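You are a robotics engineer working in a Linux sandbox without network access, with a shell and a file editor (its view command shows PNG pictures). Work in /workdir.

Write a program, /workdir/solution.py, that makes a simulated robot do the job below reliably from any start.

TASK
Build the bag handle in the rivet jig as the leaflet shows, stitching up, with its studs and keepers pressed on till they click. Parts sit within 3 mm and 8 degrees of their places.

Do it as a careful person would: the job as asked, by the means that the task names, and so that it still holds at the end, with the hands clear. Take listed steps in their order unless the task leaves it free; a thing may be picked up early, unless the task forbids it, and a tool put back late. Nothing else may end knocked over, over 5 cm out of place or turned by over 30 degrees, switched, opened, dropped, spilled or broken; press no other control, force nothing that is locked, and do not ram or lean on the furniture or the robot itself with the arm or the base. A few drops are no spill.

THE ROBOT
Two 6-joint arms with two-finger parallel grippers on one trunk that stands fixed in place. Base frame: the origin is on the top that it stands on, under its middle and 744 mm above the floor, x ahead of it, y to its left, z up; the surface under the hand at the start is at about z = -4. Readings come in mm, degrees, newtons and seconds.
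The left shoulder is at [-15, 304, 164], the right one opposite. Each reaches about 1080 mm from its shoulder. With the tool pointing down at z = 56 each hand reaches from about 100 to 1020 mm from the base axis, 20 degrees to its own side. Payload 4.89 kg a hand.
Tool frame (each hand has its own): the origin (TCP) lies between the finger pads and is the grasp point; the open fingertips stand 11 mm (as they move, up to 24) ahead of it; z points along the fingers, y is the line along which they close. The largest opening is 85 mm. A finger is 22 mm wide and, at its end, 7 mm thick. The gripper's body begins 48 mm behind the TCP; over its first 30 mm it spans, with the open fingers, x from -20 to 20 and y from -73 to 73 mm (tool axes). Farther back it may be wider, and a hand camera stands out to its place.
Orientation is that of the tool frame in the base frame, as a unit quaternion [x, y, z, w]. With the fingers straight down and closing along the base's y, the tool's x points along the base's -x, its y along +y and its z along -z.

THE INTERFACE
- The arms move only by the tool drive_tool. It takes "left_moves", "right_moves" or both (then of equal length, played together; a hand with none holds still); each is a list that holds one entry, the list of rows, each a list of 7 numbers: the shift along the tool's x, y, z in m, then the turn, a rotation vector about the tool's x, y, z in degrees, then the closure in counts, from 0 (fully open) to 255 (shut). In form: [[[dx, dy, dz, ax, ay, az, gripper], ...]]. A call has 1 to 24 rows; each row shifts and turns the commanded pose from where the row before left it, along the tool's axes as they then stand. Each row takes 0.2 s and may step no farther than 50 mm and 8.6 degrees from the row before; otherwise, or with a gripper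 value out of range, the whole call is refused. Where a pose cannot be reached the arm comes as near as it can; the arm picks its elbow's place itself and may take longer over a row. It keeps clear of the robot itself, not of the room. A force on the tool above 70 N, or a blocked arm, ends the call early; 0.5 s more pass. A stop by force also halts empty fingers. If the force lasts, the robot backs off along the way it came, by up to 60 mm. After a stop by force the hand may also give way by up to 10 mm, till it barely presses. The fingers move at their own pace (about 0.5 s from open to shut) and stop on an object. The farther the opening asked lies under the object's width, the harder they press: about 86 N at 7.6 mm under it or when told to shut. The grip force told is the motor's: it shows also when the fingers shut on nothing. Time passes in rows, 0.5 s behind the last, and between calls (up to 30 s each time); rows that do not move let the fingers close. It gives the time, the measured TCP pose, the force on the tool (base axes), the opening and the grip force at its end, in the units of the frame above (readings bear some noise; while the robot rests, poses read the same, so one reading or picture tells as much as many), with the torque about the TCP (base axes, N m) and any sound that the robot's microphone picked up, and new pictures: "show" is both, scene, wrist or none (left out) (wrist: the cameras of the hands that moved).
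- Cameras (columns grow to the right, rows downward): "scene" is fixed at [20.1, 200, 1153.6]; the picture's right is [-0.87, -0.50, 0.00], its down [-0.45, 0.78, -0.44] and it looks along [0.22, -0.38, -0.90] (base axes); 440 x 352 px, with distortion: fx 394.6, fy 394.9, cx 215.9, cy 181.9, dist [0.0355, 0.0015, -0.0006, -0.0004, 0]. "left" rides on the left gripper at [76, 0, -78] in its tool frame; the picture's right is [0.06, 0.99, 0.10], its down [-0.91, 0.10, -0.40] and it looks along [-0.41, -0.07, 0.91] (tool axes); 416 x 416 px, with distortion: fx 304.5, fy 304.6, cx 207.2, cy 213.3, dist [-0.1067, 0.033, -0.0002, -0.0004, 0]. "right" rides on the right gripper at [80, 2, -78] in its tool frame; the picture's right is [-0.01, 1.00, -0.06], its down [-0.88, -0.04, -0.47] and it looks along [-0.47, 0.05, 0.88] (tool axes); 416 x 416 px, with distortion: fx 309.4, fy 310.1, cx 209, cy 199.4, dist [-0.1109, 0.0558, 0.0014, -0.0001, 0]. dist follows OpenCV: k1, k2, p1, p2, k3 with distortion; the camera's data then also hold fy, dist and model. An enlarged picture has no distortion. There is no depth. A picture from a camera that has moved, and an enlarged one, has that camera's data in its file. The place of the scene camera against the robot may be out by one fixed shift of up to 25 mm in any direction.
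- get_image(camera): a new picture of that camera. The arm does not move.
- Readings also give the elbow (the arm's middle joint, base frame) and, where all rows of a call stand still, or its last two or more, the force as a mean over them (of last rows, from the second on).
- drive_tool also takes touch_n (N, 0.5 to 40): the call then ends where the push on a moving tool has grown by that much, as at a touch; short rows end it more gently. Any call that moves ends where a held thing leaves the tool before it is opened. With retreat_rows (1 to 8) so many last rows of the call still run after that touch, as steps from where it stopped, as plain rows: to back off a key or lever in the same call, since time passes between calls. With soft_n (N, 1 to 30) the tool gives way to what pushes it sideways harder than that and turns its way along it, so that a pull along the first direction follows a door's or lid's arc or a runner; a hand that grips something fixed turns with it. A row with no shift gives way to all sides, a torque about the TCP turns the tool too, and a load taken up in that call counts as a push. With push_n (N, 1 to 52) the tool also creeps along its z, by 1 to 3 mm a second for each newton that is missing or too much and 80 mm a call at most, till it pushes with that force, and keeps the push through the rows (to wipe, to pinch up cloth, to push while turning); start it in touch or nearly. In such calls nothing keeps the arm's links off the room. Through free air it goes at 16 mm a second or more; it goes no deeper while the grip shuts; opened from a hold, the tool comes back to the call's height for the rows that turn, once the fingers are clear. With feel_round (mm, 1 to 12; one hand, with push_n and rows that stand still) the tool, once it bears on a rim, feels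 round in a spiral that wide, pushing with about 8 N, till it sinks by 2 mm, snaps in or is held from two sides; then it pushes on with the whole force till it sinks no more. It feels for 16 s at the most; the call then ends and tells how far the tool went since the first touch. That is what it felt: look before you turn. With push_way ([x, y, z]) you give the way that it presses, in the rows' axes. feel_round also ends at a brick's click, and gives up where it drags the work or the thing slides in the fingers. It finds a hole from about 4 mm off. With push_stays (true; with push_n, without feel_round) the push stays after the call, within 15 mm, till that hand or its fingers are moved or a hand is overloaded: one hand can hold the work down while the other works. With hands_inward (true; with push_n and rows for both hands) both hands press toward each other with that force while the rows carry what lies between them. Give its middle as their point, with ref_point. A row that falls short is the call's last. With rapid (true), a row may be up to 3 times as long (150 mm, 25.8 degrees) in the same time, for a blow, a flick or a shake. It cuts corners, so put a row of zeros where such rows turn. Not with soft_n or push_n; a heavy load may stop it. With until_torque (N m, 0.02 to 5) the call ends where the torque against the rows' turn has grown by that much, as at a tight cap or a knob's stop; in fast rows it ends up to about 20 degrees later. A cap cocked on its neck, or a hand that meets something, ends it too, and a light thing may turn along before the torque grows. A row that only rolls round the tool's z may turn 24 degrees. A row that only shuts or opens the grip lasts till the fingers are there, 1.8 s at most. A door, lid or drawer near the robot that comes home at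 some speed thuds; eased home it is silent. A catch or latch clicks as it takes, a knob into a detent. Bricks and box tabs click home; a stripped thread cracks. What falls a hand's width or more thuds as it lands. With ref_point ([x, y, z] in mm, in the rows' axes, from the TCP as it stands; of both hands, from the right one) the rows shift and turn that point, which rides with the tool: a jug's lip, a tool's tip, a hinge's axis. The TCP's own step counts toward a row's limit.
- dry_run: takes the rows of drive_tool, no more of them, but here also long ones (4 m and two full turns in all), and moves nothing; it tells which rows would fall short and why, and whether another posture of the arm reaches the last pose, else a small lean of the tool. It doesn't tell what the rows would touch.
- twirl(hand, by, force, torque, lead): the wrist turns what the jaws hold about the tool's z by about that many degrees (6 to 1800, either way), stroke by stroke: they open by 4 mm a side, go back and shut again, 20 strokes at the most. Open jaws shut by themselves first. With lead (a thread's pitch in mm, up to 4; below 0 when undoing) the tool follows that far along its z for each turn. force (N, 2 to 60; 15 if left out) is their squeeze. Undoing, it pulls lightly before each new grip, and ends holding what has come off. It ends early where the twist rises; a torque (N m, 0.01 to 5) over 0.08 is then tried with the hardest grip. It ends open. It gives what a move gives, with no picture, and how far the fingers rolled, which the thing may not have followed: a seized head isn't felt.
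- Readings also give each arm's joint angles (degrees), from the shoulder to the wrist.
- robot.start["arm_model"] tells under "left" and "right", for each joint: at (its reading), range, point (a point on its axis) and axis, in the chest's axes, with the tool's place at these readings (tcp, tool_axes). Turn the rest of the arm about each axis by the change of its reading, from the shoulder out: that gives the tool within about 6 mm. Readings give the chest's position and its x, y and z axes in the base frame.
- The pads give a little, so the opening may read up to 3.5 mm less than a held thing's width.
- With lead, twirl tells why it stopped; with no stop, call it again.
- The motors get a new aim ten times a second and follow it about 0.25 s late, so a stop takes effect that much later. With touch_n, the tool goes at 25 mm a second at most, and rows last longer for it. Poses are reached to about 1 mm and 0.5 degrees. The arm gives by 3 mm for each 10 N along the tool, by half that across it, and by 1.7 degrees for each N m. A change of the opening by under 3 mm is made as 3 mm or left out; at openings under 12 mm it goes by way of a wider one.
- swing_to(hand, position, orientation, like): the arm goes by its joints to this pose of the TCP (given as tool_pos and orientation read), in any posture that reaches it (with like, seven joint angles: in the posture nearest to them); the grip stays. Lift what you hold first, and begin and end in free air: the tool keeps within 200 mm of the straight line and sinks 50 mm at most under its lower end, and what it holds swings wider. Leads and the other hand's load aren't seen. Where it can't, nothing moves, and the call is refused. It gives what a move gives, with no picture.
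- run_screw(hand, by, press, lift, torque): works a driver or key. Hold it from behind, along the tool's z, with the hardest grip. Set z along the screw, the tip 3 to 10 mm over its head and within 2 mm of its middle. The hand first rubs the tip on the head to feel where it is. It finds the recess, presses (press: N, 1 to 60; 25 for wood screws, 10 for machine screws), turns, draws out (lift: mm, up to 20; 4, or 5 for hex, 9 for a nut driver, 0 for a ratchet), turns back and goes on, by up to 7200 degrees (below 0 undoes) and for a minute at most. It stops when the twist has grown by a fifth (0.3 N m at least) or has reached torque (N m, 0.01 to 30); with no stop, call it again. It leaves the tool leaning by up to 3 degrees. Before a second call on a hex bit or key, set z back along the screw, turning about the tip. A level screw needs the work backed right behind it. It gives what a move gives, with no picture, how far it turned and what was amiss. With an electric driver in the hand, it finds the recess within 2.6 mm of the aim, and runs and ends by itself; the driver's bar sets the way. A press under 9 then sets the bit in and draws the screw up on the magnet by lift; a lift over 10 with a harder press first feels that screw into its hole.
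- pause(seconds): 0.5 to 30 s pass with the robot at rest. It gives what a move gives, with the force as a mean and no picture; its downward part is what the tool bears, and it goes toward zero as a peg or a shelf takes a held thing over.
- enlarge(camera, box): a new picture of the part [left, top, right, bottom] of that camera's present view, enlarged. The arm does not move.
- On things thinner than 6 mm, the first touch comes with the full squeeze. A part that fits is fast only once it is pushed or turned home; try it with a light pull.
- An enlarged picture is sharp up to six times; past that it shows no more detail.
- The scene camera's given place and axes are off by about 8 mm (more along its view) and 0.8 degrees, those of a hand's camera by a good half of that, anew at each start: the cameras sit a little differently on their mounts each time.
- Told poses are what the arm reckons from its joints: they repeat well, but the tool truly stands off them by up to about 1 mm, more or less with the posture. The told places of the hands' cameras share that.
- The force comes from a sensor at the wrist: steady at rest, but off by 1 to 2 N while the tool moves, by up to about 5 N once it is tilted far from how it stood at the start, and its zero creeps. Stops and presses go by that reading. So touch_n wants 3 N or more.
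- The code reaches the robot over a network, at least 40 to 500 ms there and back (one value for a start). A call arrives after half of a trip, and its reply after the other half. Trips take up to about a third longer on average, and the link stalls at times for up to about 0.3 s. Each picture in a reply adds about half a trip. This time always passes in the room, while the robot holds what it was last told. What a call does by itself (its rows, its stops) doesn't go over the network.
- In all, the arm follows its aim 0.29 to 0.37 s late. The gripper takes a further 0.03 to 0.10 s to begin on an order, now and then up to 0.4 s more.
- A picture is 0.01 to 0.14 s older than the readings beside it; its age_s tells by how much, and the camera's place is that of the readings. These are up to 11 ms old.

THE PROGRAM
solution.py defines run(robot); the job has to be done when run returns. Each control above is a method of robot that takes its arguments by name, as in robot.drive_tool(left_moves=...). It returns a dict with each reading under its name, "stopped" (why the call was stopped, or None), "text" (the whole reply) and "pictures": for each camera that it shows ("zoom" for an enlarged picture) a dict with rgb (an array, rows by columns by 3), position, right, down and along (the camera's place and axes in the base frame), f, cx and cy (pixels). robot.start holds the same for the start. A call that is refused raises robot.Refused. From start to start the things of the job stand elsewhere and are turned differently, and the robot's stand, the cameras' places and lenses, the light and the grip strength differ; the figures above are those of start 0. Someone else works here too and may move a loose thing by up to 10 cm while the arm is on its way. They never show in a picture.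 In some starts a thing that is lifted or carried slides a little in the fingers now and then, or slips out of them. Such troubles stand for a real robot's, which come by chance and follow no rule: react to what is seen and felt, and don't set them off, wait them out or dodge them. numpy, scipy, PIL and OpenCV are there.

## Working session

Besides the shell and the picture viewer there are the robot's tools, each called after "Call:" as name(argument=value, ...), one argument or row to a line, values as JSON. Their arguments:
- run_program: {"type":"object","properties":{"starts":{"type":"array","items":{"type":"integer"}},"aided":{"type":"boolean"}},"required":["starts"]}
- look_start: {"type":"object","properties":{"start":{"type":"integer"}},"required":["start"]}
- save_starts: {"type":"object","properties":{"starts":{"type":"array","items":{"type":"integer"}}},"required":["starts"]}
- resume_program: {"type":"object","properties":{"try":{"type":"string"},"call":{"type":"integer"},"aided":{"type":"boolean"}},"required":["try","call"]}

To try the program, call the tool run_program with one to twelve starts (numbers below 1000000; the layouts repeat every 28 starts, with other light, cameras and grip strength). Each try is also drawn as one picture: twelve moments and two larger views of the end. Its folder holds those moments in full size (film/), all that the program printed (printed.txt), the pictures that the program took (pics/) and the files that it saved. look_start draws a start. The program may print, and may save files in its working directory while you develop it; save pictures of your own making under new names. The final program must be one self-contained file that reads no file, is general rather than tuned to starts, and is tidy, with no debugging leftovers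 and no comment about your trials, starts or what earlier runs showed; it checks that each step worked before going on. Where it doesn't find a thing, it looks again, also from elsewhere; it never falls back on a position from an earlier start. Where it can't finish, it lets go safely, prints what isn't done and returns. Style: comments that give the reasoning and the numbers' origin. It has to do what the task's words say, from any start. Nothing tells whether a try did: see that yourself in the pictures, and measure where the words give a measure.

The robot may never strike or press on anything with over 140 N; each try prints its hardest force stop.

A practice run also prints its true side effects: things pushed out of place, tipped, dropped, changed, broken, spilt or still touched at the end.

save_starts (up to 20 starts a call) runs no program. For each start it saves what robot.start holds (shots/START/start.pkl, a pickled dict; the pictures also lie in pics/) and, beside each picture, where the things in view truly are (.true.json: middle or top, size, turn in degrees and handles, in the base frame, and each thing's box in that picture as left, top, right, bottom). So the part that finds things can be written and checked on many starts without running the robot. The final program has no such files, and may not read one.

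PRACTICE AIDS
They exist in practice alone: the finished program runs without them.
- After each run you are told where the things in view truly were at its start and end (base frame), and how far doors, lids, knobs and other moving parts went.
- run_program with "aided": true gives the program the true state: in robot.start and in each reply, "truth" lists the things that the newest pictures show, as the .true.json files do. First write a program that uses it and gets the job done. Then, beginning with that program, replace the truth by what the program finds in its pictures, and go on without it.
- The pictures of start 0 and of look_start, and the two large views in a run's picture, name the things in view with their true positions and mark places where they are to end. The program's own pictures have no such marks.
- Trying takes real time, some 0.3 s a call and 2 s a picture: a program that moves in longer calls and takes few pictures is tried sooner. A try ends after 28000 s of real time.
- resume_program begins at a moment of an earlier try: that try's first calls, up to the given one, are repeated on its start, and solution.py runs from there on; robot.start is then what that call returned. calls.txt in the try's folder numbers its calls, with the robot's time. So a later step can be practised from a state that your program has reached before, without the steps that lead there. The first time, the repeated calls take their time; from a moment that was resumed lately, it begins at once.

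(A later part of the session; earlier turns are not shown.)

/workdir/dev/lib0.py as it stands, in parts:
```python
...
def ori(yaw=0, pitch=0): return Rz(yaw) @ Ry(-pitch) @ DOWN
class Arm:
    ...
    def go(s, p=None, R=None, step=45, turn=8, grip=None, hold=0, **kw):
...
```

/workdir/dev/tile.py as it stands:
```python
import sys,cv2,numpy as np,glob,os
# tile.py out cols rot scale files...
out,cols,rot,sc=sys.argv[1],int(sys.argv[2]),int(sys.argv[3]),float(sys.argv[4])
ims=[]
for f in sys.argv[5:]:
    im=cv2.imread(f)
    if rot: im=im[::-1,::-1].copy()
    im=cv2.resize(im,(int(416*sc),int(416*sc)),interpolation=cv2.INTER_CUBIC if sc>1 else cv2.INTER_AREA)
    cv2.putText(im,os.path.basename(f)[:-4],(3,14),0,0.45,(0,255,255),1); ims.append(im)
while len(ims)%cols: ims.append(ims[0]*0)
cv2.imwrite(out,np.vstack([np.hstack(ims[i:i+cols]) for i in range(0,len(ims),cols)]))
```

View /workdir/out/a.png

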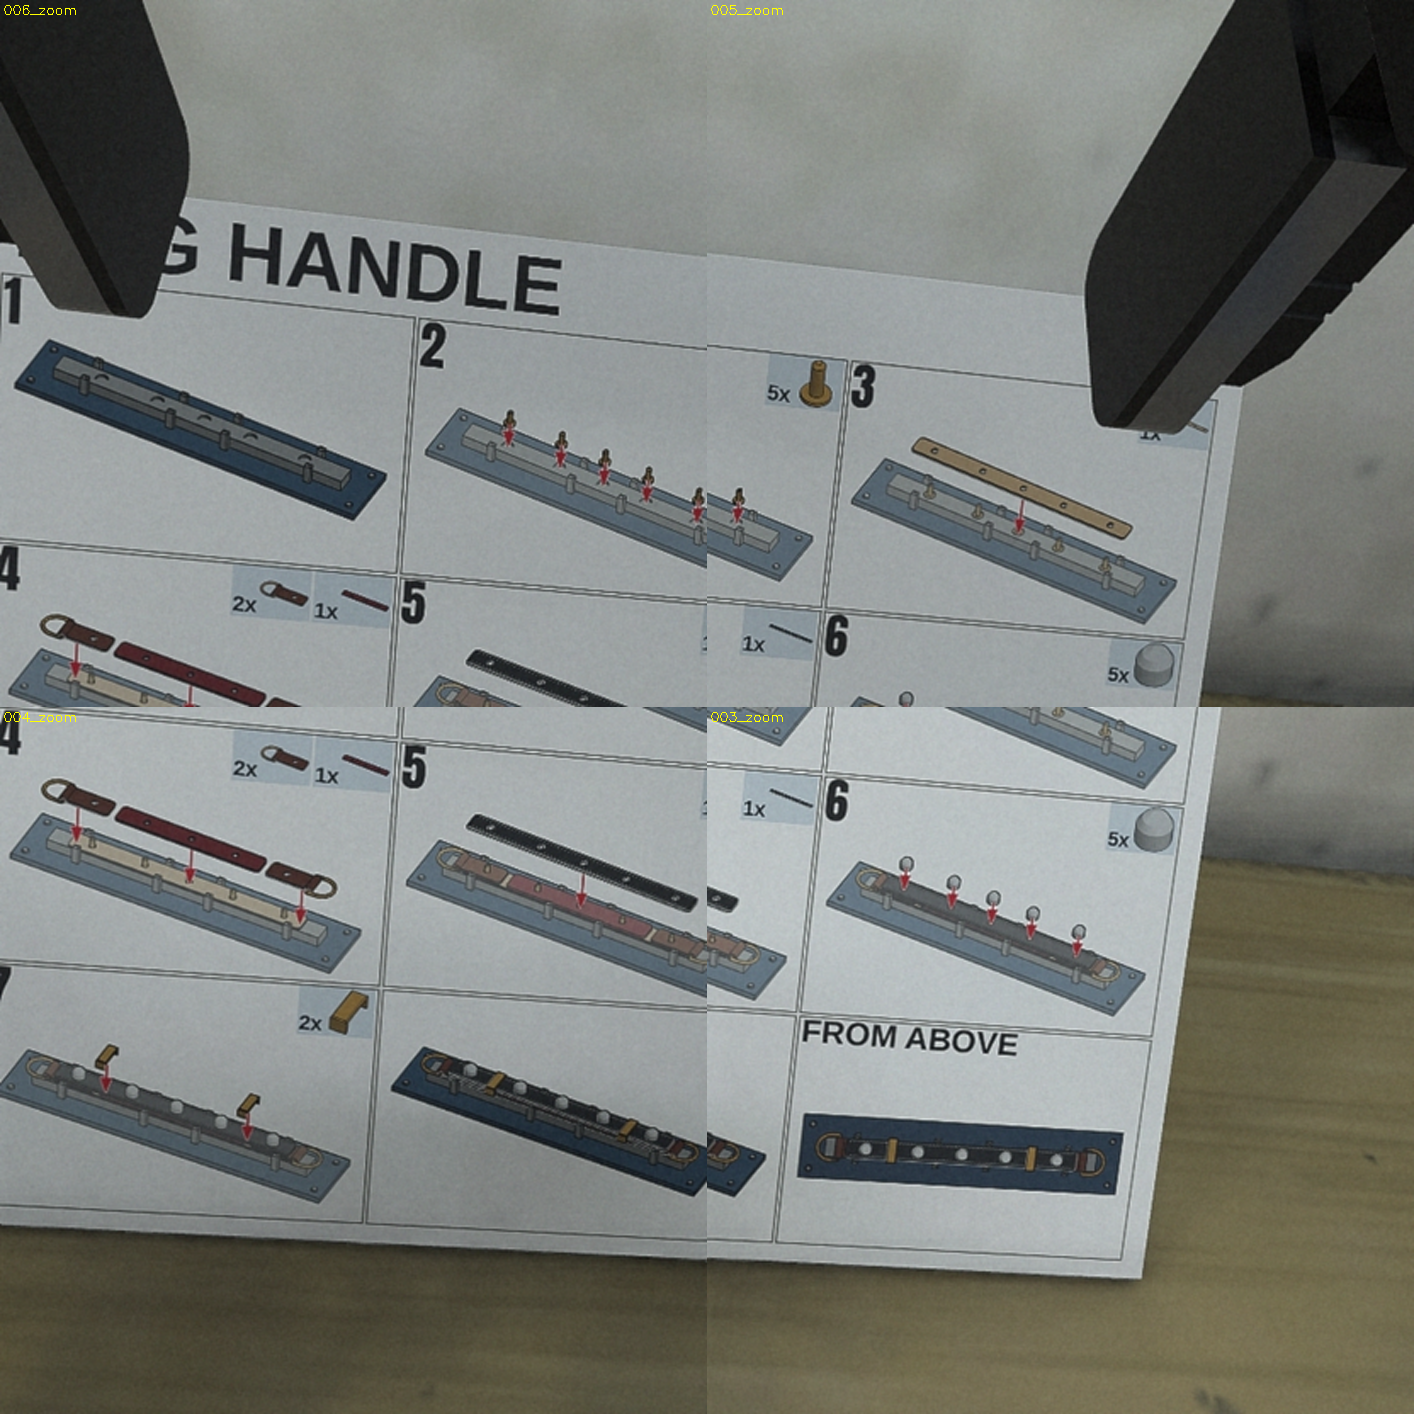

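View /workdir/out/b.png

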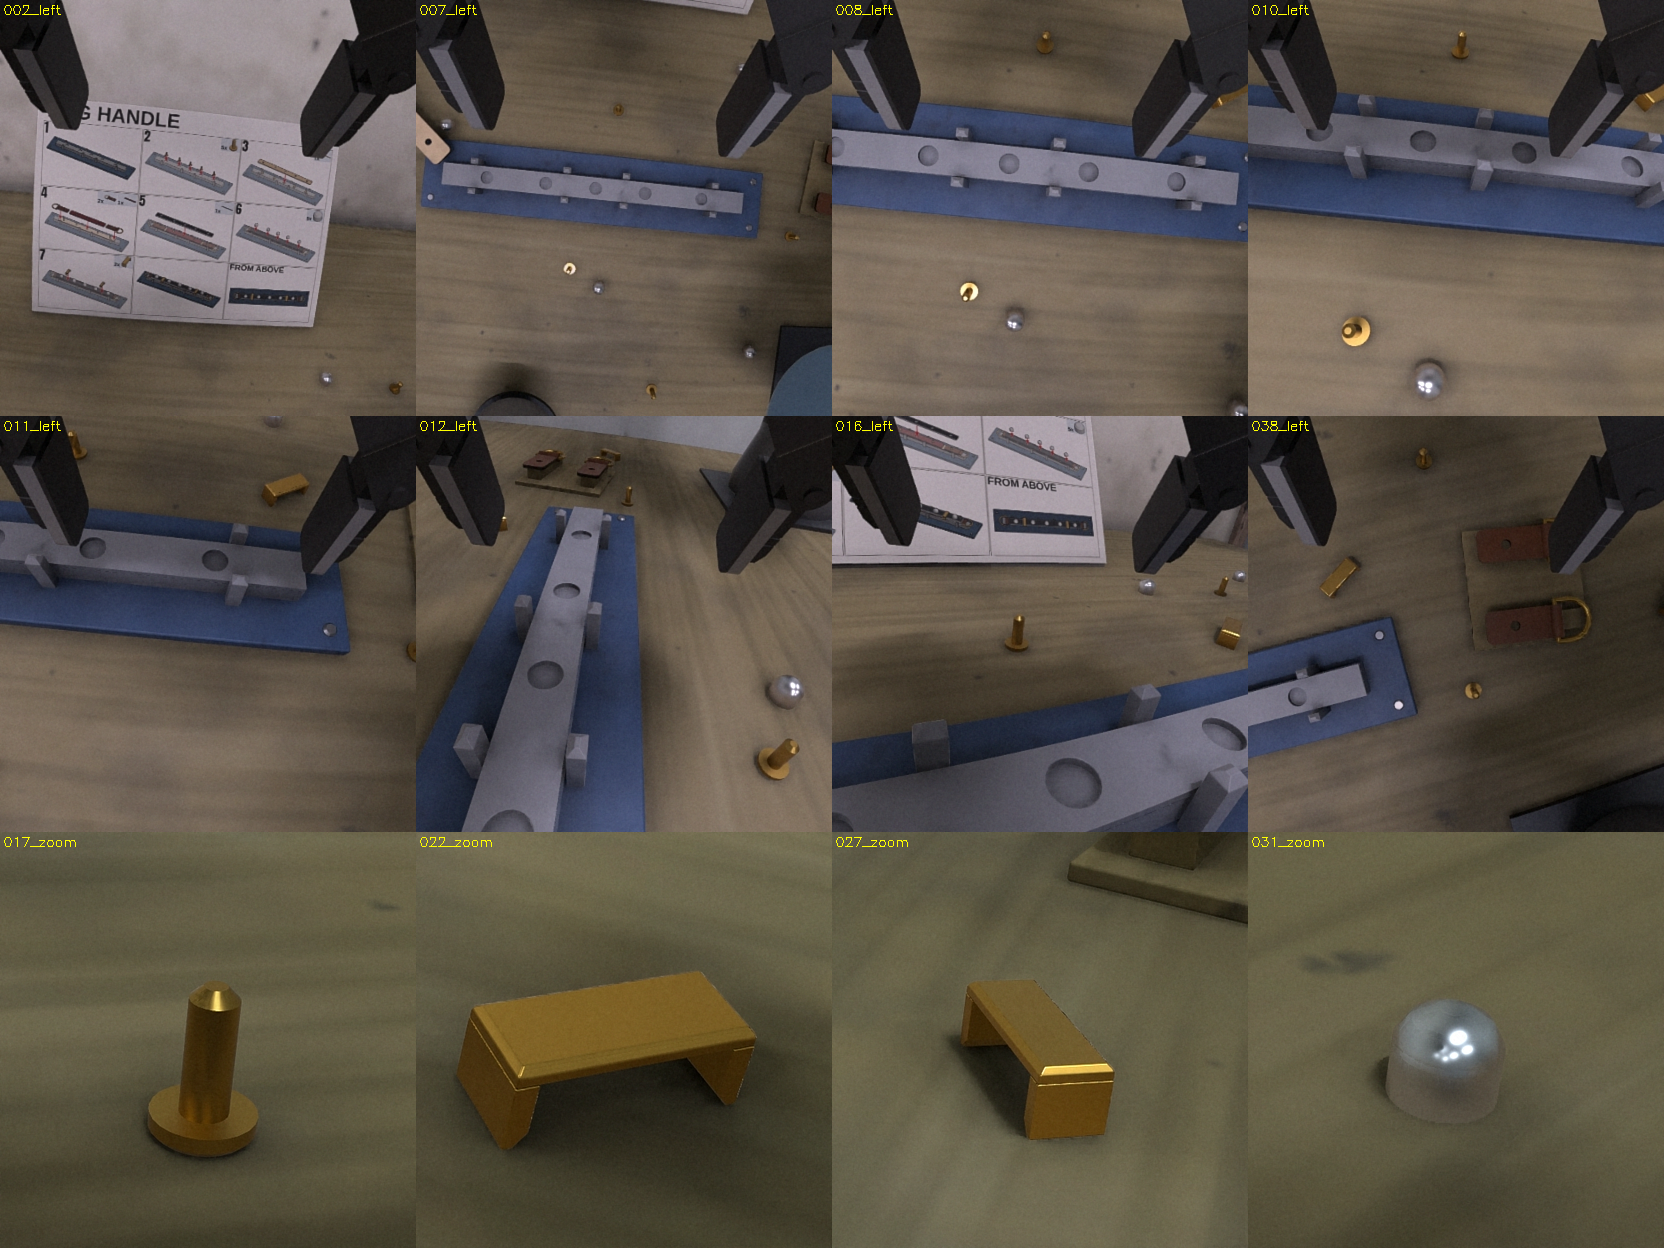

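Call:
save_starts(
  starts=[28,29,30,31,32,33,34,35,36,37,38,39,40,41,42,43,44,45,56,57],
)

```text
shots/28: start.pkl, pics/000_scene.true.json, pics/000_right.true.json, pics/000_left.true.json
shots/29: start.pkl, pics/000_scene.true.json, pics/000_right.true.json, pics/000_left.true.json
shots/30: start.pkl, pics/000_scene.true.json, pics/000_right.true.json, pics/000_left.true.json
shots/31: start.pkl, pics/000_scene.true.json, pics/000_right.true.json, pics/000_left.true.json
shots/32: start.pkl, pics/000_scene.true.json, pics/000_right.true.json, pics/000_left.true.json
shots/33: start.pkl, pics/000_scene.true.json, pics/000_right.true.json, pics/000_left.true.json
shots/34: start.pkl, pics/000_scene.true.json, pics/000_right.true.json, pics/000_left.true.json
shots/35: start.pkl, pics/000_scene.true.json, pics/000_right.true.json, pics/000_left.true.json
shots/36: start.pkl, pics/000_scene.true.json, pics/000_right.true.json, pics/000_left.true.json
shots/37: start.pkl, pics/000_scene.true.json, pics/000_right.true.json, pics/000_left.true.json
shots/38: start.pkl, pics/000_scene.true.json, pics/000_right.true.json, pics/000_left.true.json
shots/39: start.pkl, pics/000_scene.true.json, pics/000_right.true.json, pics/000_left.true.json
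shots/40: start.pkl, pics/000_scene.true.json, pics/000_right.true.json, pics/000_left.true.json
shots/41: start.pkl, pics/000_scene.true.json, pics/000_right.true.json, pics/000_left.true.json
shots/42: start.pkl, pics/000_scene.true.json, pics/000_right.true.json, pics/000_left.true.json
shots/43: start.pkl, pics/000_scene.true.json, pics/000_right.true.json, pics/000_left.true.json
shots/44: start.pkl, pics/000_scene.true.json, pics/000_right.true.json, pics/000_left.true.json
shots/45: start.pkl, pics/000_scene.true.json, pics/000_right.true.json, pics/000_left.true.json
shots/56: start.pkl, pics/000_scene.true.json, pics/000_right.true.json, pics/000_left.true.json
shots/57: start.pkl, pics/000_scene.true.json, pics/000_right.true.json, pics/000_left.true.json
```

```bash
cd /workdir; cat > dev/map.py <<'E'
import pickle,numpy as np,json,cv2,os
im=np.full((900,1500,3),255,np.uint8)
def px(x,y): return (int(750-y),int(800-x))
col={'post':(0,140,255),'keeper':(0,0,255),'stud':(90,90,90),'tab':(0,160,0),'strip':(255,200,200),'leaflet':(255,0,255),'rest':(200,255,200)}
for s in sorted(map(int,os.listdir('shots'))):
    t=json.load(open(f'shots/{s}/pics/000_scene.true.json'))['things']
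    if s in (0,28,56,1,29): print(s,[(x['name'].split()[-1][:3],int(x['centre'][0]),int(x['centre'][1]),int(x['size'][0])) for x in t])
    for x in t:
        k=x['name'].split()[-1]; c=np.array(x['centre'][:2]); a=np.radians(x['yaw']); u=np.array([np.cos(a),np.sin(a)]); v=np.array([-u[1],u[0]])
        P=[px(*(c+i*u*x['size'][0]/2+j*v*x['size'][1]/2)) for i,j in((1,1),(1,-1),(-1,-1),(-1,1))]
        cv2.polylines(im,[np.array(P)],True,col[k],1)
        if k in('post','keeper','stud','tab') and (np.hypot(c[0]-60,c[1]+420)<230 or c[0]<130): cv2.putText(im,str(s),px(*c),0,0.4,(0,0,0))
        if x['tilt']>1: print('tilt',s,x)
for y in(420,-420): cv2.circle(im,px(60,y),75,(0,0,0),2); cv2.circle(im,px(60,y),230,(0,0,0),1); cv2.circle(im,px(60,y),900,(0,0,0),1)
cv2.circle(im,px(0,0),50,(0,0,0),2)
cv2.imwrite('out/a.png',im)
E
python3 dev/map.py
```

```text
0 [('str', 420, 214, 293), ('str', 346, 316, 182), ('str', 384, 266, 293), ('tab', 317, -383, 85), ('tab', 379, -392, 85), ('pos', 468, -329, 13), ('pos', 407, -88, 13), ('kee', 390, -241, 12), ('kee', 304, -513, 12), ('stu', 195, -86, 15), ('stu', 367, 110, 15), ('stu', 126, -282, 15), ('stu', 512, -419, 15), ('stu', 478, -237, 15), ('lea', 637, -40, 391), ('res', 348, -385, 97)]
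1 [('str', 231, 293, 305), ('str', 209, 345, 189), ('str', 249, 229, 305), ('tab', 311, -393, 89), ('tab', 367, -355, 89), ('pos', 385, -91, 14), ('pos', 414, -452, 14), ('pos', 279, -551, 14), ('pos', 613, -335, 14), ('kee', 335, 115, 13), ('kee', 557, -408, 13), ('stu', 359, -152, 16), ('stu', 422, -230, 16), ('stu', 541, -309, 16), ('stu', 463, -111, 16), ('stu', 495, -289, 16)]
28 [('str', 420, 214, 293), ('str', 346, 316, 182), ('str', 384, 266, 293), ('tab', 317, -383, 85), ('tab', 379, -392, 85), ('pos', 468, -329, 13), ('pos', 407, -88, 13), ('pos', 276, -321, 13), ('kee', 390, -241, 12), ('kee', 304, -513, 12), ('stu', 195, -86, 15), ('stu', 512, -419, 15), ('stu', 478, -237, 15), ('lea', 637, -40, 391), ('res', 348, -385, 97), ('res', 382, 266, 168)]
29 [('str', 231, 293, 305), ('str', 209, 345, 189), ('str', 249, 229, 305), ('tab', 311, -393, 89), ('tab', 367, -355, 89), ('pos', 385, -91, 14), ('pos', 414, -452, 14), ('pos', 613, -335, 14), ('kee', 335, 115, 13), ('kee', 557, -408, 13), ('stu', 359, -152, 16), ('stu', 422, -230, 16), ('stu', 541, -309, 16), ('stu', 463, -111, 16), ('stu', 495, -289, 16), ('res', 338, -367, 97)]
56 [('str', 420, 214, 293), ('str', 346, 316, 182), ('str', 384, 266, 293), ('tab', 317, -383, 85), ('tab', 379, -392, 85), ('pos', 468, -329, 13), ('pos', 407, -88, 13), ('pos', 214, -49, 13), ('kee', 390, -241, 12), ('kee', 304, -513, 12), ('stu', 195, -86, 15), ('stu', 367, 110, 15), ('stu', 126, -282, 15), ('stu', 512, -419, 15), ('stu', 478, -237, 15), ('lea', 637, -40, 391)]
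```

View /workdir/out/a.png

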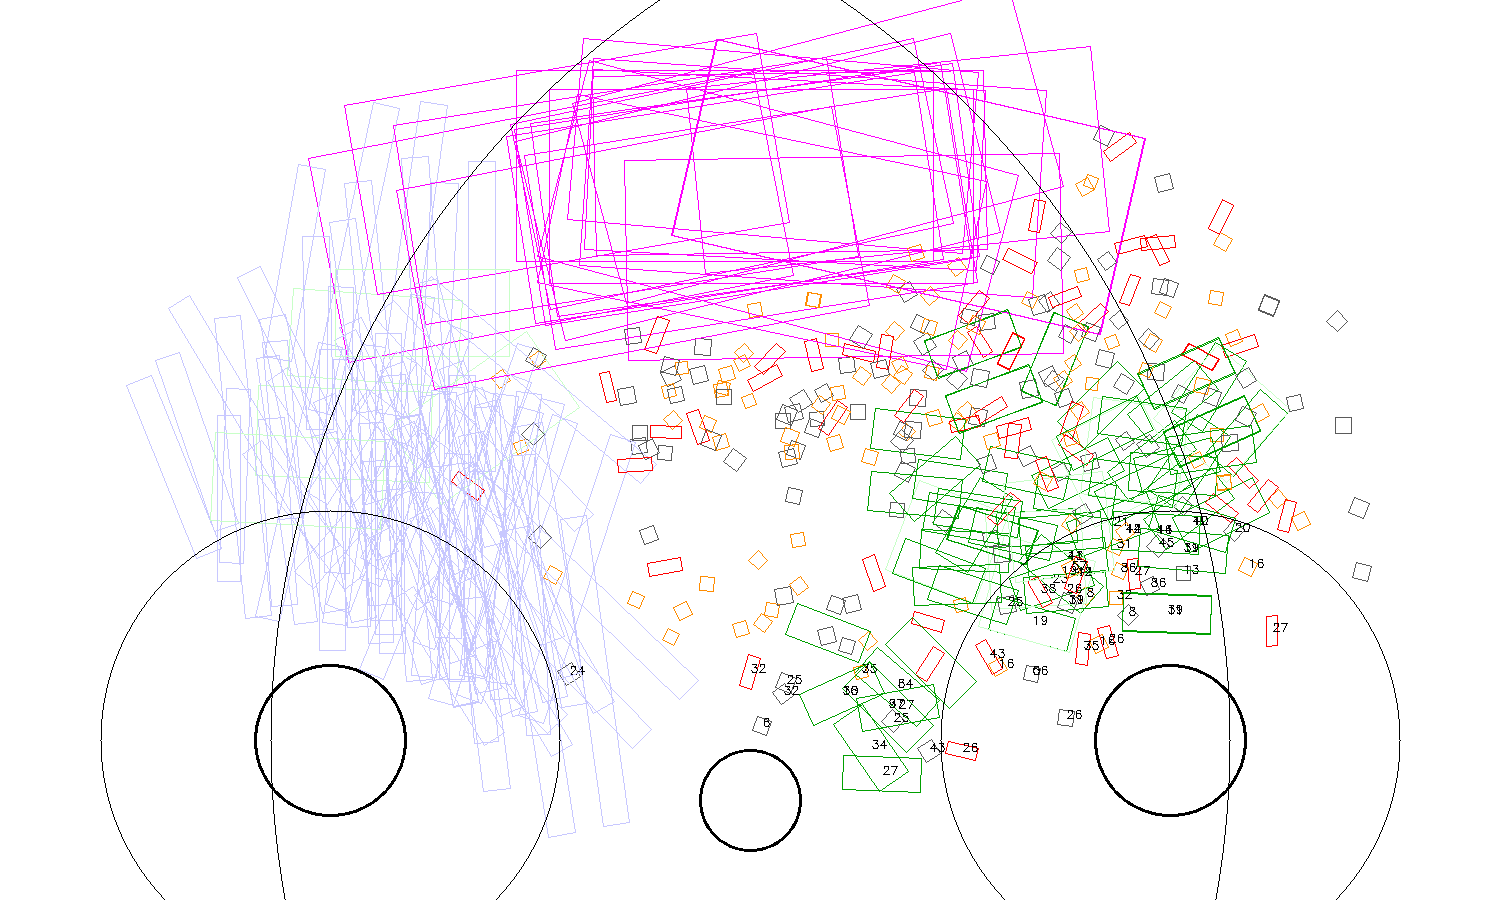

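```bash
cd /workdir; cat dev/lib0.py > solution.py; cat >> solution.py <<'E'
def dry(A, poses):
    cp, cR = A.cp, A.cR
    rows=[]
    for p,R in poses: rows += A.rows(p, R, step=2000, turn=170)
    A.cp, A.cR = cp, cR
    t=time.time()
    r = A.robot.dry_run(**{A.side+'_moves':[rows]})
    print('DRY', poses[-1][0], round(time.time()-t,2), {k:v for k,v in r.items() if k not in ('truth','text')}, '|', r['text'])
def run(robot):
    L = Arm(robot, 'left'); R = Arm(robot, 'right')
    t0=time.time()
    L.go([400, 100, 300], ori(0, 0))
    dry(L, [([400,-100,200], ori(0)), ([400,-100,20], ori(0))])
    dry(L, [([300,0,200], ori(90)), ([100,-10,200], ori(170)), ([100,-10,20], ori(170))])
    dry(L, [([300,0,200], ori(-90)), ([100,-10,200], ori(-170)), ([100,-10,20], ori(-170))])
    dry(L, [([300,0,200], ori(-90)), ([0,0,200], ori(-170)), ([0,0,20], ori(-170))])
    dry(L, [([300,0,200], ori(-90)), ([126,-282,200], ori(-90)), ([126,-282,20], ori(-90))])
    dry(L, [([900,-500,200], ori(0))])
    dry(L, [([230,300,200], ori(-170)),([230,300,20], ori(-170))])
    dry(L, [([230,300,200], ori(0)),([230,300,20], ori(0))])
    # gripper widths
    for g in (50,100,128,150,160,170,180,190,200,210,220,230,240,250,255,0):
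        L.go(grip=g); print(g, L.w)
    # fingertip heights by touch on the table
    L.go([430, 0, 60], ori(0, 0))
    for g in (0, 100, 160, 200, 255):
        L.go([430,0,30], grip=g)
        r = L.go([430,0,0], step=1.5, touch_n=3); print('TOUCH', L.w, L.p, r['text'][:200] if g==0 else '')
        L.cp = L.p.copy()
        L.go(hold=2)
        L.go([430,0,30])
    L.go([400,0,200], grip=0)
    r = L.go([200, 200, 150], ori(-130, 40), show='wrist')
    r = L.go([250, 0, 200], ori(-175, 30), show='wrist')
    r = L.go([150, 50, 300], ori(-175, 0), show='wrist')
    L.go([400,-100,300], ori(-90,0))
    r = L.go([450, -200, 330], ori(-90, 60), show='wrist')
    R.go([450,-558,250], ori(0,0)); robot.get_image(camera='left')
    R.go([450,-558,250], ori(-90,0)); robot.get_image(camera='left')
    R.go([450,-558,300], ori(-90,25), show='wrist')
    print('real', time.time()-t0)
E
```

```text
(no output)
```

Call:
run_program(
  starts=[0],
)

```text
start 0: the program ran to its end; ended at 74 s after 57 calls; force stops 0; side effects: none; picture: runs/006_start0/film.png
truly, at the start (base frame, mm): beige lining strip middle [420.0, 214.0, 17.0], turned 50.0 degrees; red core strip middle [346.0, 316.0, 17.0], turned -127.0 degrees; stitched black top strip middle [384.0, 266.0, 17.0], turned -137.0 degrees; brown ring tab middle [317.0, -383.0, 15.0], turned -98.0 degrees; brown ring tab middle [379.0, -392.0, 15.0], turned -98.0 degrees; brass rivet post middle [468.0, -329.0, 5.0], turned -49.0 degrees; brass rivet post middle [407.0, -88.0, 5.0], turned -83.0 degrees; brass keeper middle [390.0, -241.0, 2.0], turned -147.0 degrees; brass keeper middle [304.0, -513.0, 2.0], turned -131.0 degrees; silver dome stud middle [195.0, -86.0, 2.0], turned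 -107.0 degrees; silver dome stud middle [367.0, 110.0, 2.0], turned -179.0 degrees; silver dome stud middle [126.0, -282.0, 2.0], turned 79.0 degrees; silver dome stud middle [512.0, -419.0, 2.0], turned 68.0 degrees; silver dome stud middle [478.0, -237.0, 2.0], turned 97.0 degrees; leaflet middle [637.0, -40.0, 119.0], turned -89.0 degrees; tab rest middle [348.0, -385.0, 4.0], turned -98.0 degrees
truly, at the end (base frame, mm): beige lining strip middle [420.0, 214.0, 17.0], turned 50.0 degrees; red core strip middle [346.0, 316.0, 17.0], turned -127.0 degrees; stitched black top strip middle [384.0, 266.0, 17.0], turned -137.0 degrees; brown ring tab middle [317.0, -383.0, 15.0], turned -98.0 degrees; brown ring tab middle [379.0, -392.0, 15.0], turned -98.0 degrees; brass keeper middle [390.0, -241.0, 2.0], turned -147.0 degrees; brass keeper middle [304.0, -513.0, 2.0], turned -131.0 degrees; silver dome stud middle [195.0, -86.0, 2.0], turned -107.0 degrees; silver dome stud middle [367.0, 110.0, 2.0], turned -179.0 degrees; silver dome stud middle [512.0, -419.0, 2.0], turned 68.0 degrees; silver dome stud middle [478.0, -237.0, 2.0], turned 97.0 degrees; leaflet middle [637.0, -40.0, 119.0], turned -89.0 degrees; tab rest middle [348.0, -385.0, 4.0], turned -98.0 degrees
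cmd [429.9   0.   19.1] err [-0.1  0.   0. ] rot [-0.11 -0.11  0.11] f [ 0.1 -0.2  0.4] w 32.0 gf 0.0
left t 42.2 cmd [430.   0.  30.] err [-0.1  0.1  0.1] rot [-0.11 -0.11  0.11] f [ 0.6 -0.1 -0.5] w 32.0 gf 0.1
left t 43.2 cmd [430.   0.  30.] err [0.  0.  0.1] rot [-0.11 -0.11  0.11] f [ 0.2 -0.4 -0.4] w 17.9 gf 0.0
STOP stopped in row 9 (left hand): the force on the tool changed by as much as was asked; the commanded pose now lies on the row's line, as far along as the tool got
left t 45.6 cmd [430.   0.   0.] err [-0.1 -0.  19.7] rot [-0.11 -0.11  0.11] f [0.7 0.2 0.8] w 17.9 gf 0.0
TOUCH 17.9 [429.9  -0.   19.7] 
left t 46.9 cmd [429.9  -0.   19.7] err [0. 0. 0.] rot [-0.11 -0.11  0.11] f [0.8 0.6 0.2] w 17.9 gf 0.4
left t 47.7 cmd [430.   0.  30.] err [-0.2 -0.   0.5] rot [-0.11 -0.11  0.11] f [ 0.2  0.  -0.2] w 17.9 gf 0.0
left t 48.8 cmd [430.   0.  30.] err [-0.2 -0.   0.4] rot [-0.11 -0.11  0.11] f [0.2 0.2 0. ] w 0.0 gf 67.7
STOP stopped in row 9 (left hand): the force on the tool changed by as much as was asked; the commanded pose now lies on the row's line, as far along as the tool got
left t 51.2 cmd [430.   0.   0.] err [-0.3  0.1 19.6] rot [-0.11 -0.11  0.11] f [ 0.  -0.3  0.4] w 0.0 gf 67.4
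TOUCH 0.0 [429.7   0.1  19.6] 
left t 52.5 cmd [429.7   0.1  19.6] err [0. 0. 0.] rot [-0.11 -0.11  0.11] f [ 0.2 -0.2  0.1] w 0.0 gf 67.0
left t 53.4 cmd [430.   0.  30.] err [ 0.1 -0.2  0.1] rot [-0.11 -0.11  0.11] f [ 0.3  0.2 -0.7] w 0.0 gf 67.1
left t 54.8 cmd [400.   0. 200.] err [ 0.2 -0.1  0.2] rot [ 0.11 -0.11  0.11] f [ 0.3 -0.2 -0.8] w 85.0 gf 0.2
left t 58.9 cmd [200. 200. 150.] err [ 3.6 -2.8  0.3] rot [0.54 0.26 1.62] f [-0.8 -2.  -0.5] w 85.0 gf 0.0
left t 60.9 cmd [250.   0. 200.] err [ 9.8 -1.9 -1.9] rot [0.88 0.37 1.89] f [ 0.1 -0.5 -0.1] w 85.0 gf 0.0
left t 62.4 cmd [150.  50. 300.] err [ 9.3 -5.6 -0.4] rot [0.44 0.36 1.77] f [ 0.4 -0.5 -0.1] w 85.0 gf 0.0
left t 65.3 cmd [ 400. -100.  300.] err [14.2  1.1 -3.9] rot [0.73 0.73 1.78] f [0.3 0.4 0. ] w 85.0 gf 0.0
left t 67.6 cmd [ 450. -200.  330.] err [16.   2.7 -4.7] rot [0.74 0.36 1.76] f [-1.6 -2.  -1.2] w 85.0 gf 0.0
right t 68.9 cmd [ 450. -558.  250.] err [ 0.4 -0.1 -0.1] rot [ 0.   -0.34  0.  ] f [-0.6  0.4  0. ] w 85.0 gf 0.0
right t 72.0 cmd [ 450. -558.  250.] err [ 0.1 -0.3 -0.3] rot [-0.08  0.08 -0.08] f [ 0.  -0.5  0.4] w 85.0 gf 0.0
right t 73.6 cmd [ 450. -558.  300.] err [-0.4  0.1  0.3] rot [-0.07 -0.1  -0.06] f [ 0.4 -0.4 -0.3] w 85.0 gf 0.3
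real 37.31901144981384
```

```bash
cd /workdir; D=$(ls -d runs/* | tail -1); cut -c1-700 $D/printed.txt | grep -v "cmd \[400. 100"; ls $D/pics; python3 dev/tile.py out/b.png 4 1 1 $(ls $D/pics/*.png | tail -n +4)
```

```text
DRY [400, -100, 20] 0.07 {'stopped': None, 'every row is in reach': '', 'pictures': {}} | every row is in reach
DRY [100, -10, 20] 0.1 {'stopped': None, 'left hand would fall short': 'row 2, 3 (row 2: joint 6 at its end (1 is at the shoulder); short by 117.0 mm and 47.0 degrees; another posture of the arm reaches the last pose)', 'pictures': {}} | left hand would fall short: row 2, 3 (row 2: joint 6 at its end (1 is at the shoulder); short by 117.0 mm and 47.0 degrees; another posture of the arm reaches the last pose)
DRY [100, -10, 20] 0.08 {'stopped': None, 'every row is in reach': '', 'pictures': {}} | every row is in reach
DRY [0, 0, 20] 0.14 {'stopped': None, 'left hand would fall short': "row 2, 3 (row 2: the arm would meet the robot's body; short by 32.0 mm and 9.0 degrees; no clear posture reaches the last pose from here)", 'pictures': {}} | left hand would fall short: row 2, 3 (row 2: the arm would meet the robot's body; short by 32.0 mm and 9.0 degrees; no clear posture reaches the last pose from here)
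DRY [126, -282, 20] 0.13 {'stopped': None, 'left hand would fall short': 'row 2, 3 (row 2: the arm would meet the other arm; short by 95.0 mm and 0.0 degrees; no clear posture reaches the last pose from here)', 'pictures': {}} | left hand would fall short: row 2, 3 (row 2: the arm would meet the other arm; short by 95.0 mm and 0.0 degrees; no clear posture reaches the last pose from here)
DRY [900, -500, 200] 0.1 {'stopped': None, 'left hand would fall short': 'row 1 (row 1: joint 3 at its end (1 is at the shoulder); short by 390.0 mm and 0.0 degrees; no clear posture reaches the last pose from here)', 'pictures': {}} | left hand would fall short: row 1 (row 1: joint 3 at its end (1 is at the shoulder); short by 390.0 mm and 0.0 degrees; no clear posture reaches the last pose from here)
DRY [230, 300, 20] 0.1 {'stopped': None, 'left hand would fall short': "row 2 (row 2: the arm would meet the robot's body; short by 46.0 mm and 0.0 degrees; another posture of the arm reaches the last pose)", 'pictures': {}} | left hand would fall short: row 2 (row 2: the arm would meet the robot's body; short by 46.0 mm and 0.0 degrees; another posture of the arm reaches the last pose)
DRY [230, 300, 20] 0.11 {'stopped': None, 'left hand would fall short': "row 2 (row 2: the arm would meet the robot's body; short by 110.0 mm and 0.0 degrees; no clear posture reaches the last pose from here; it does with the tool turned by [0.0, 15.0, 0.0] degrees about the base axes)", 'pictures': {}} | left hand would fall short: row 2 (row 2: the arm would meet the robot's body; short by 110.0 mm and 0.0 degrees; no clear posture reaches the last pose from here; it does with the tool turned by [0.0, 15.0, 0.0] degrees about the base axes)
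50 68.2
100 52.3
128 42.5
150 35.1
160 31.2
170 28.5
180 25.4
190 21.1
200 18.3
210 14.4
220 11.7
230 8.2
240 5.9
250 1.2
255 0.0
0 84.6
left t 23.2 cmd [430.   0.  60.] err [-0.1 -0.6  0.1] rot [0.11 0.11 0.11] f [-0.1 -0.1  0.5] w 84.6 gf 0.0
left t 24.1 cmd [430.   0.  30.] err [-0.4 -0.2  0.5] rot [0.   0.   0.11] f [0.  0.  0.3] w 84.6 gf 0.0
STOP stopped in row 19 (left hand): the force on the tool changed by as much as was asked; the commanded pose now lies on the row's line, as far along as the tool got
left t 28.4 cmd [430.   0.   0.] err [-0.4 -0.5  6.7] rot [0.   0.   0.11] f [-0.1 -0.1  0.8] w 85.0 gf 0.1
TOUCH 85.0 [429.6  -0.5   6.7] t: 28.4
left_tool_pos: [429.6, -0.5, 6.7]
left_orientation: [-0.001, 1.0, 0.0, 0.0]
left_contact_force: [-0.1, -0.1, 0.8]
left_ft_torque: [-0.01, 0.0, 0.02]
left_width: 85.0
left_grip_force: 0.1
left_
left t 29.6 cmd [429.6  -0.5   6.7] err [0.  0.1 0. ] rot [0.   0.   0.11] f [ 0.2 -0.7  0.6] w 85.0 gf 0.5
left t 30.5 cmd [430.   0.  30.] err [ 0.6 -0.1 -0.1] rot [-0.11 -0.11  0.11] f [ 0.2 -0.3 -0.1] w 84.6 gf 0.1
left t 31.6 cmd [430.   0.  30.] err [0.1 0.7 0.1] rot [-0.11  0.    0.11] f [ 0.1  0.2 -0.2] w 51.9 gf 0.0
STOP stopped in row 11 (left hand): the force on the tool changed by as much as was asked; the commanded pose now lies on the row's line, as far along as the tool got
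left t 34.4 cmd [430.   0.   0.] err [ 0.2  0.3 16.3] rot [0.   0.   0.11] f [ 0.  -0.4  1.1] w 51.9 gf 0.2
TOUCH 51.9 [430.2   0.3  16.3] 
left t 35.6 cmd [430.2   0.3  16.3] err [0. 0. 0.] rot [-0.11  0.    0.11] f [ 0.4 -0.5  0.8] w 51.9 gf 0.3
left t 36.5 cmd [430.   0.  30.] err [-0.2  0.3  0.3] rot [-0.11 -0.11  0.11] f [ 0.1 -0.1 -0.6] w 51.9 gf 0.1
left t 37.6 cmd [430.   0.  30.] err [-0.1  0.2  0.2] rot [-0.11 -0.11  0.11] f [ 0.2 -0.2 -1. ] w 32.0 gf 0.0
STOP stopped in row 10 (left hand): the force on the tool changed by as much as was asked; the commanded pose now lies on the row's line, as far along as the tool got
left t 40.0 cmd [430.   0.   0.] err [-0.1  0.  19.1] rot [-0.11  0.    0.11] f [ 0.3 -0.2  1. ] w 32.0 gf 0.2
TOUCH 32.0 [429.9   0.   19.1] 
left t 41.3 cmd [429.9   0.   19.1] err [-0.1  0.   0. ] rot [-0.11 -0.11  0.11] f [ 0.1 -0.2  0.4] w 32.0 gf 0.0
left t 42.2 cmd [430.   0.  30.] err [-0.1  0.1  0.1] rot [-0.11 -0.11  0.11] f [ 0.6 -0.1 -0.5] w 32.0 gf 0.1
left t 43.2 cmd [430.   0.  30.] err [0.  0.  0.1] rot [-0.11 -0.11  0.11] f [ 0.2 -0.4 -0.4] w 17.9 gf 0.0
STOP stopped in row 9 (left hand): the force on the tool changed by as much as was asked; the commanded pose now lies on the row's line, as far along as the tool got
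left t 45.6 cmd [430.   0.   0.] err [-0.1 -0.  19.7] rot [-0.11 -0.11  0.11] f [0.7 0.2 0.8] w 17.9 gf 0.0
TOUCH 17.9 [429.9  -0.   19.7] 
left t 46.9 cmd [429.9  -0.   19.7] err [0. 0. 0.] rot [-0.11 -0.11  0.11] f [0.8 0.6 0.2] w 17.9 gf 0.4
left t 47.7 cmd [430.   0.  30.] err [-0.2 -0.   0.5] rot [-0.11 -0.11  0.11] f [ 0.2  0.  -0.2] w 17.9 gf 0.0
left t 48.8 cmd [430.   0.  30.] err [-0.2 -0.   0.4] rot [-0.11 -0.11  0.11] f [0.2 0.2 0. ] w 0.0 gf 67.7
STOP stopped in row 9 (left hand): the force on the tool changed by as much as was asked; the commanded pose now lies on the row's line, as far along as the tool got
left t 51.2 cmd [430.   0.   0.] err [-0.3  0.1 19.6] rot [-0.11 -0.11  0.11] f [ 0.  -0.3  0.4] w 0.0 gf 67.4
TOUCH 0.0 [429.7   0.1  19.6] 
left t 52.5 cmd [429.7   0.1  19.6] err [0. 0. 0.] rot [-0.11 -0.11  0.11] f [ 0.2 -0.2  0.1] w 0.0 gf 67.0
left t 53.4 cmd [430.   0.  30.] err [ 0.1 -0.2  0.1] rot [-0.11 -0.11  0.11] f [ 0.3  0.2 -0.7] w 0.0 gf 67.1
left t 54.8 cmd [400.   0. 200.] err [ 0.2 -0.1  0.2] rot [ 0.11 -0.11  0.11] f [ 0.3 -0.2 -0.8] w 85.0 gf 0.2
left t 58.9 cmd [200. 200. 150.] err [ 3.6 -2.8  0.3] rot [0.54 0.26 1.62] f [-0.8 -2.  -0.5] w 85.0 gf 0.0
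left t 60.9 cmd [250.   0. 200.] err [ 9.8 -1.9 -1.9] rot [0.88 0.37 1.89] f [ 0.1 -0.5 -0.1] w 85.0 gf 0.0
left t 62.4 cmd [150.  50. 300.] err [ 9.3 -5.6 -0.4] rot [0.44 0.36 1.77] f [ 0.4 -0.5 -0.1] w 85.0 gf 0.0
left t 65.3 cmd [ 400. -100.  300.] err [14.2  1.1 -3.9] rot [0.73 0.73 1.78] f [0.3 0.4 0. ] w 85.0 gf 0.0
left t 67.6 cmd [ 450. -200.  330.] err [16.   2.7 -4.7] rot [0.74 0.36 1.76] f [-1.6 -2.  -1.2] w 85.0 gf 0.0
right t 68.9 cmd [ 450. -558.  250.] err [ 0.4 -0.1 -0.1] rot [ 0.   -0.34  0.  ] f [-0.6  0.4  0. ] w 85.0 gf 0.0
right t 72.0 cmd [ 450. -558.  250.] err [ 0.1 -0.3 -0.3] rot [-0.08  0.08 -0.08] f [ 0.  -0.5  0.4] w 85.0 gf 0.0
right t 73.6 cmd [ 450. -558.  300.] err [-0.4  0.1  0.3] rot [-0.07 -0.1  -0.06] f [ 0.4 -0.4 -0.3] w 85.0 gf 0.3
real 37.31901144981384
000_left.json
000_left.png
000_right.json
000_right.png
000_scene.json
000_scene.png
057_left.json
057_left.png
059_left.json
059_left.png
060_left.json
060_left.png
063_left.json
063_left.png
065_left.json
065_left.png
068_left.json
068_left.png
069_right.json
069_right.png
```

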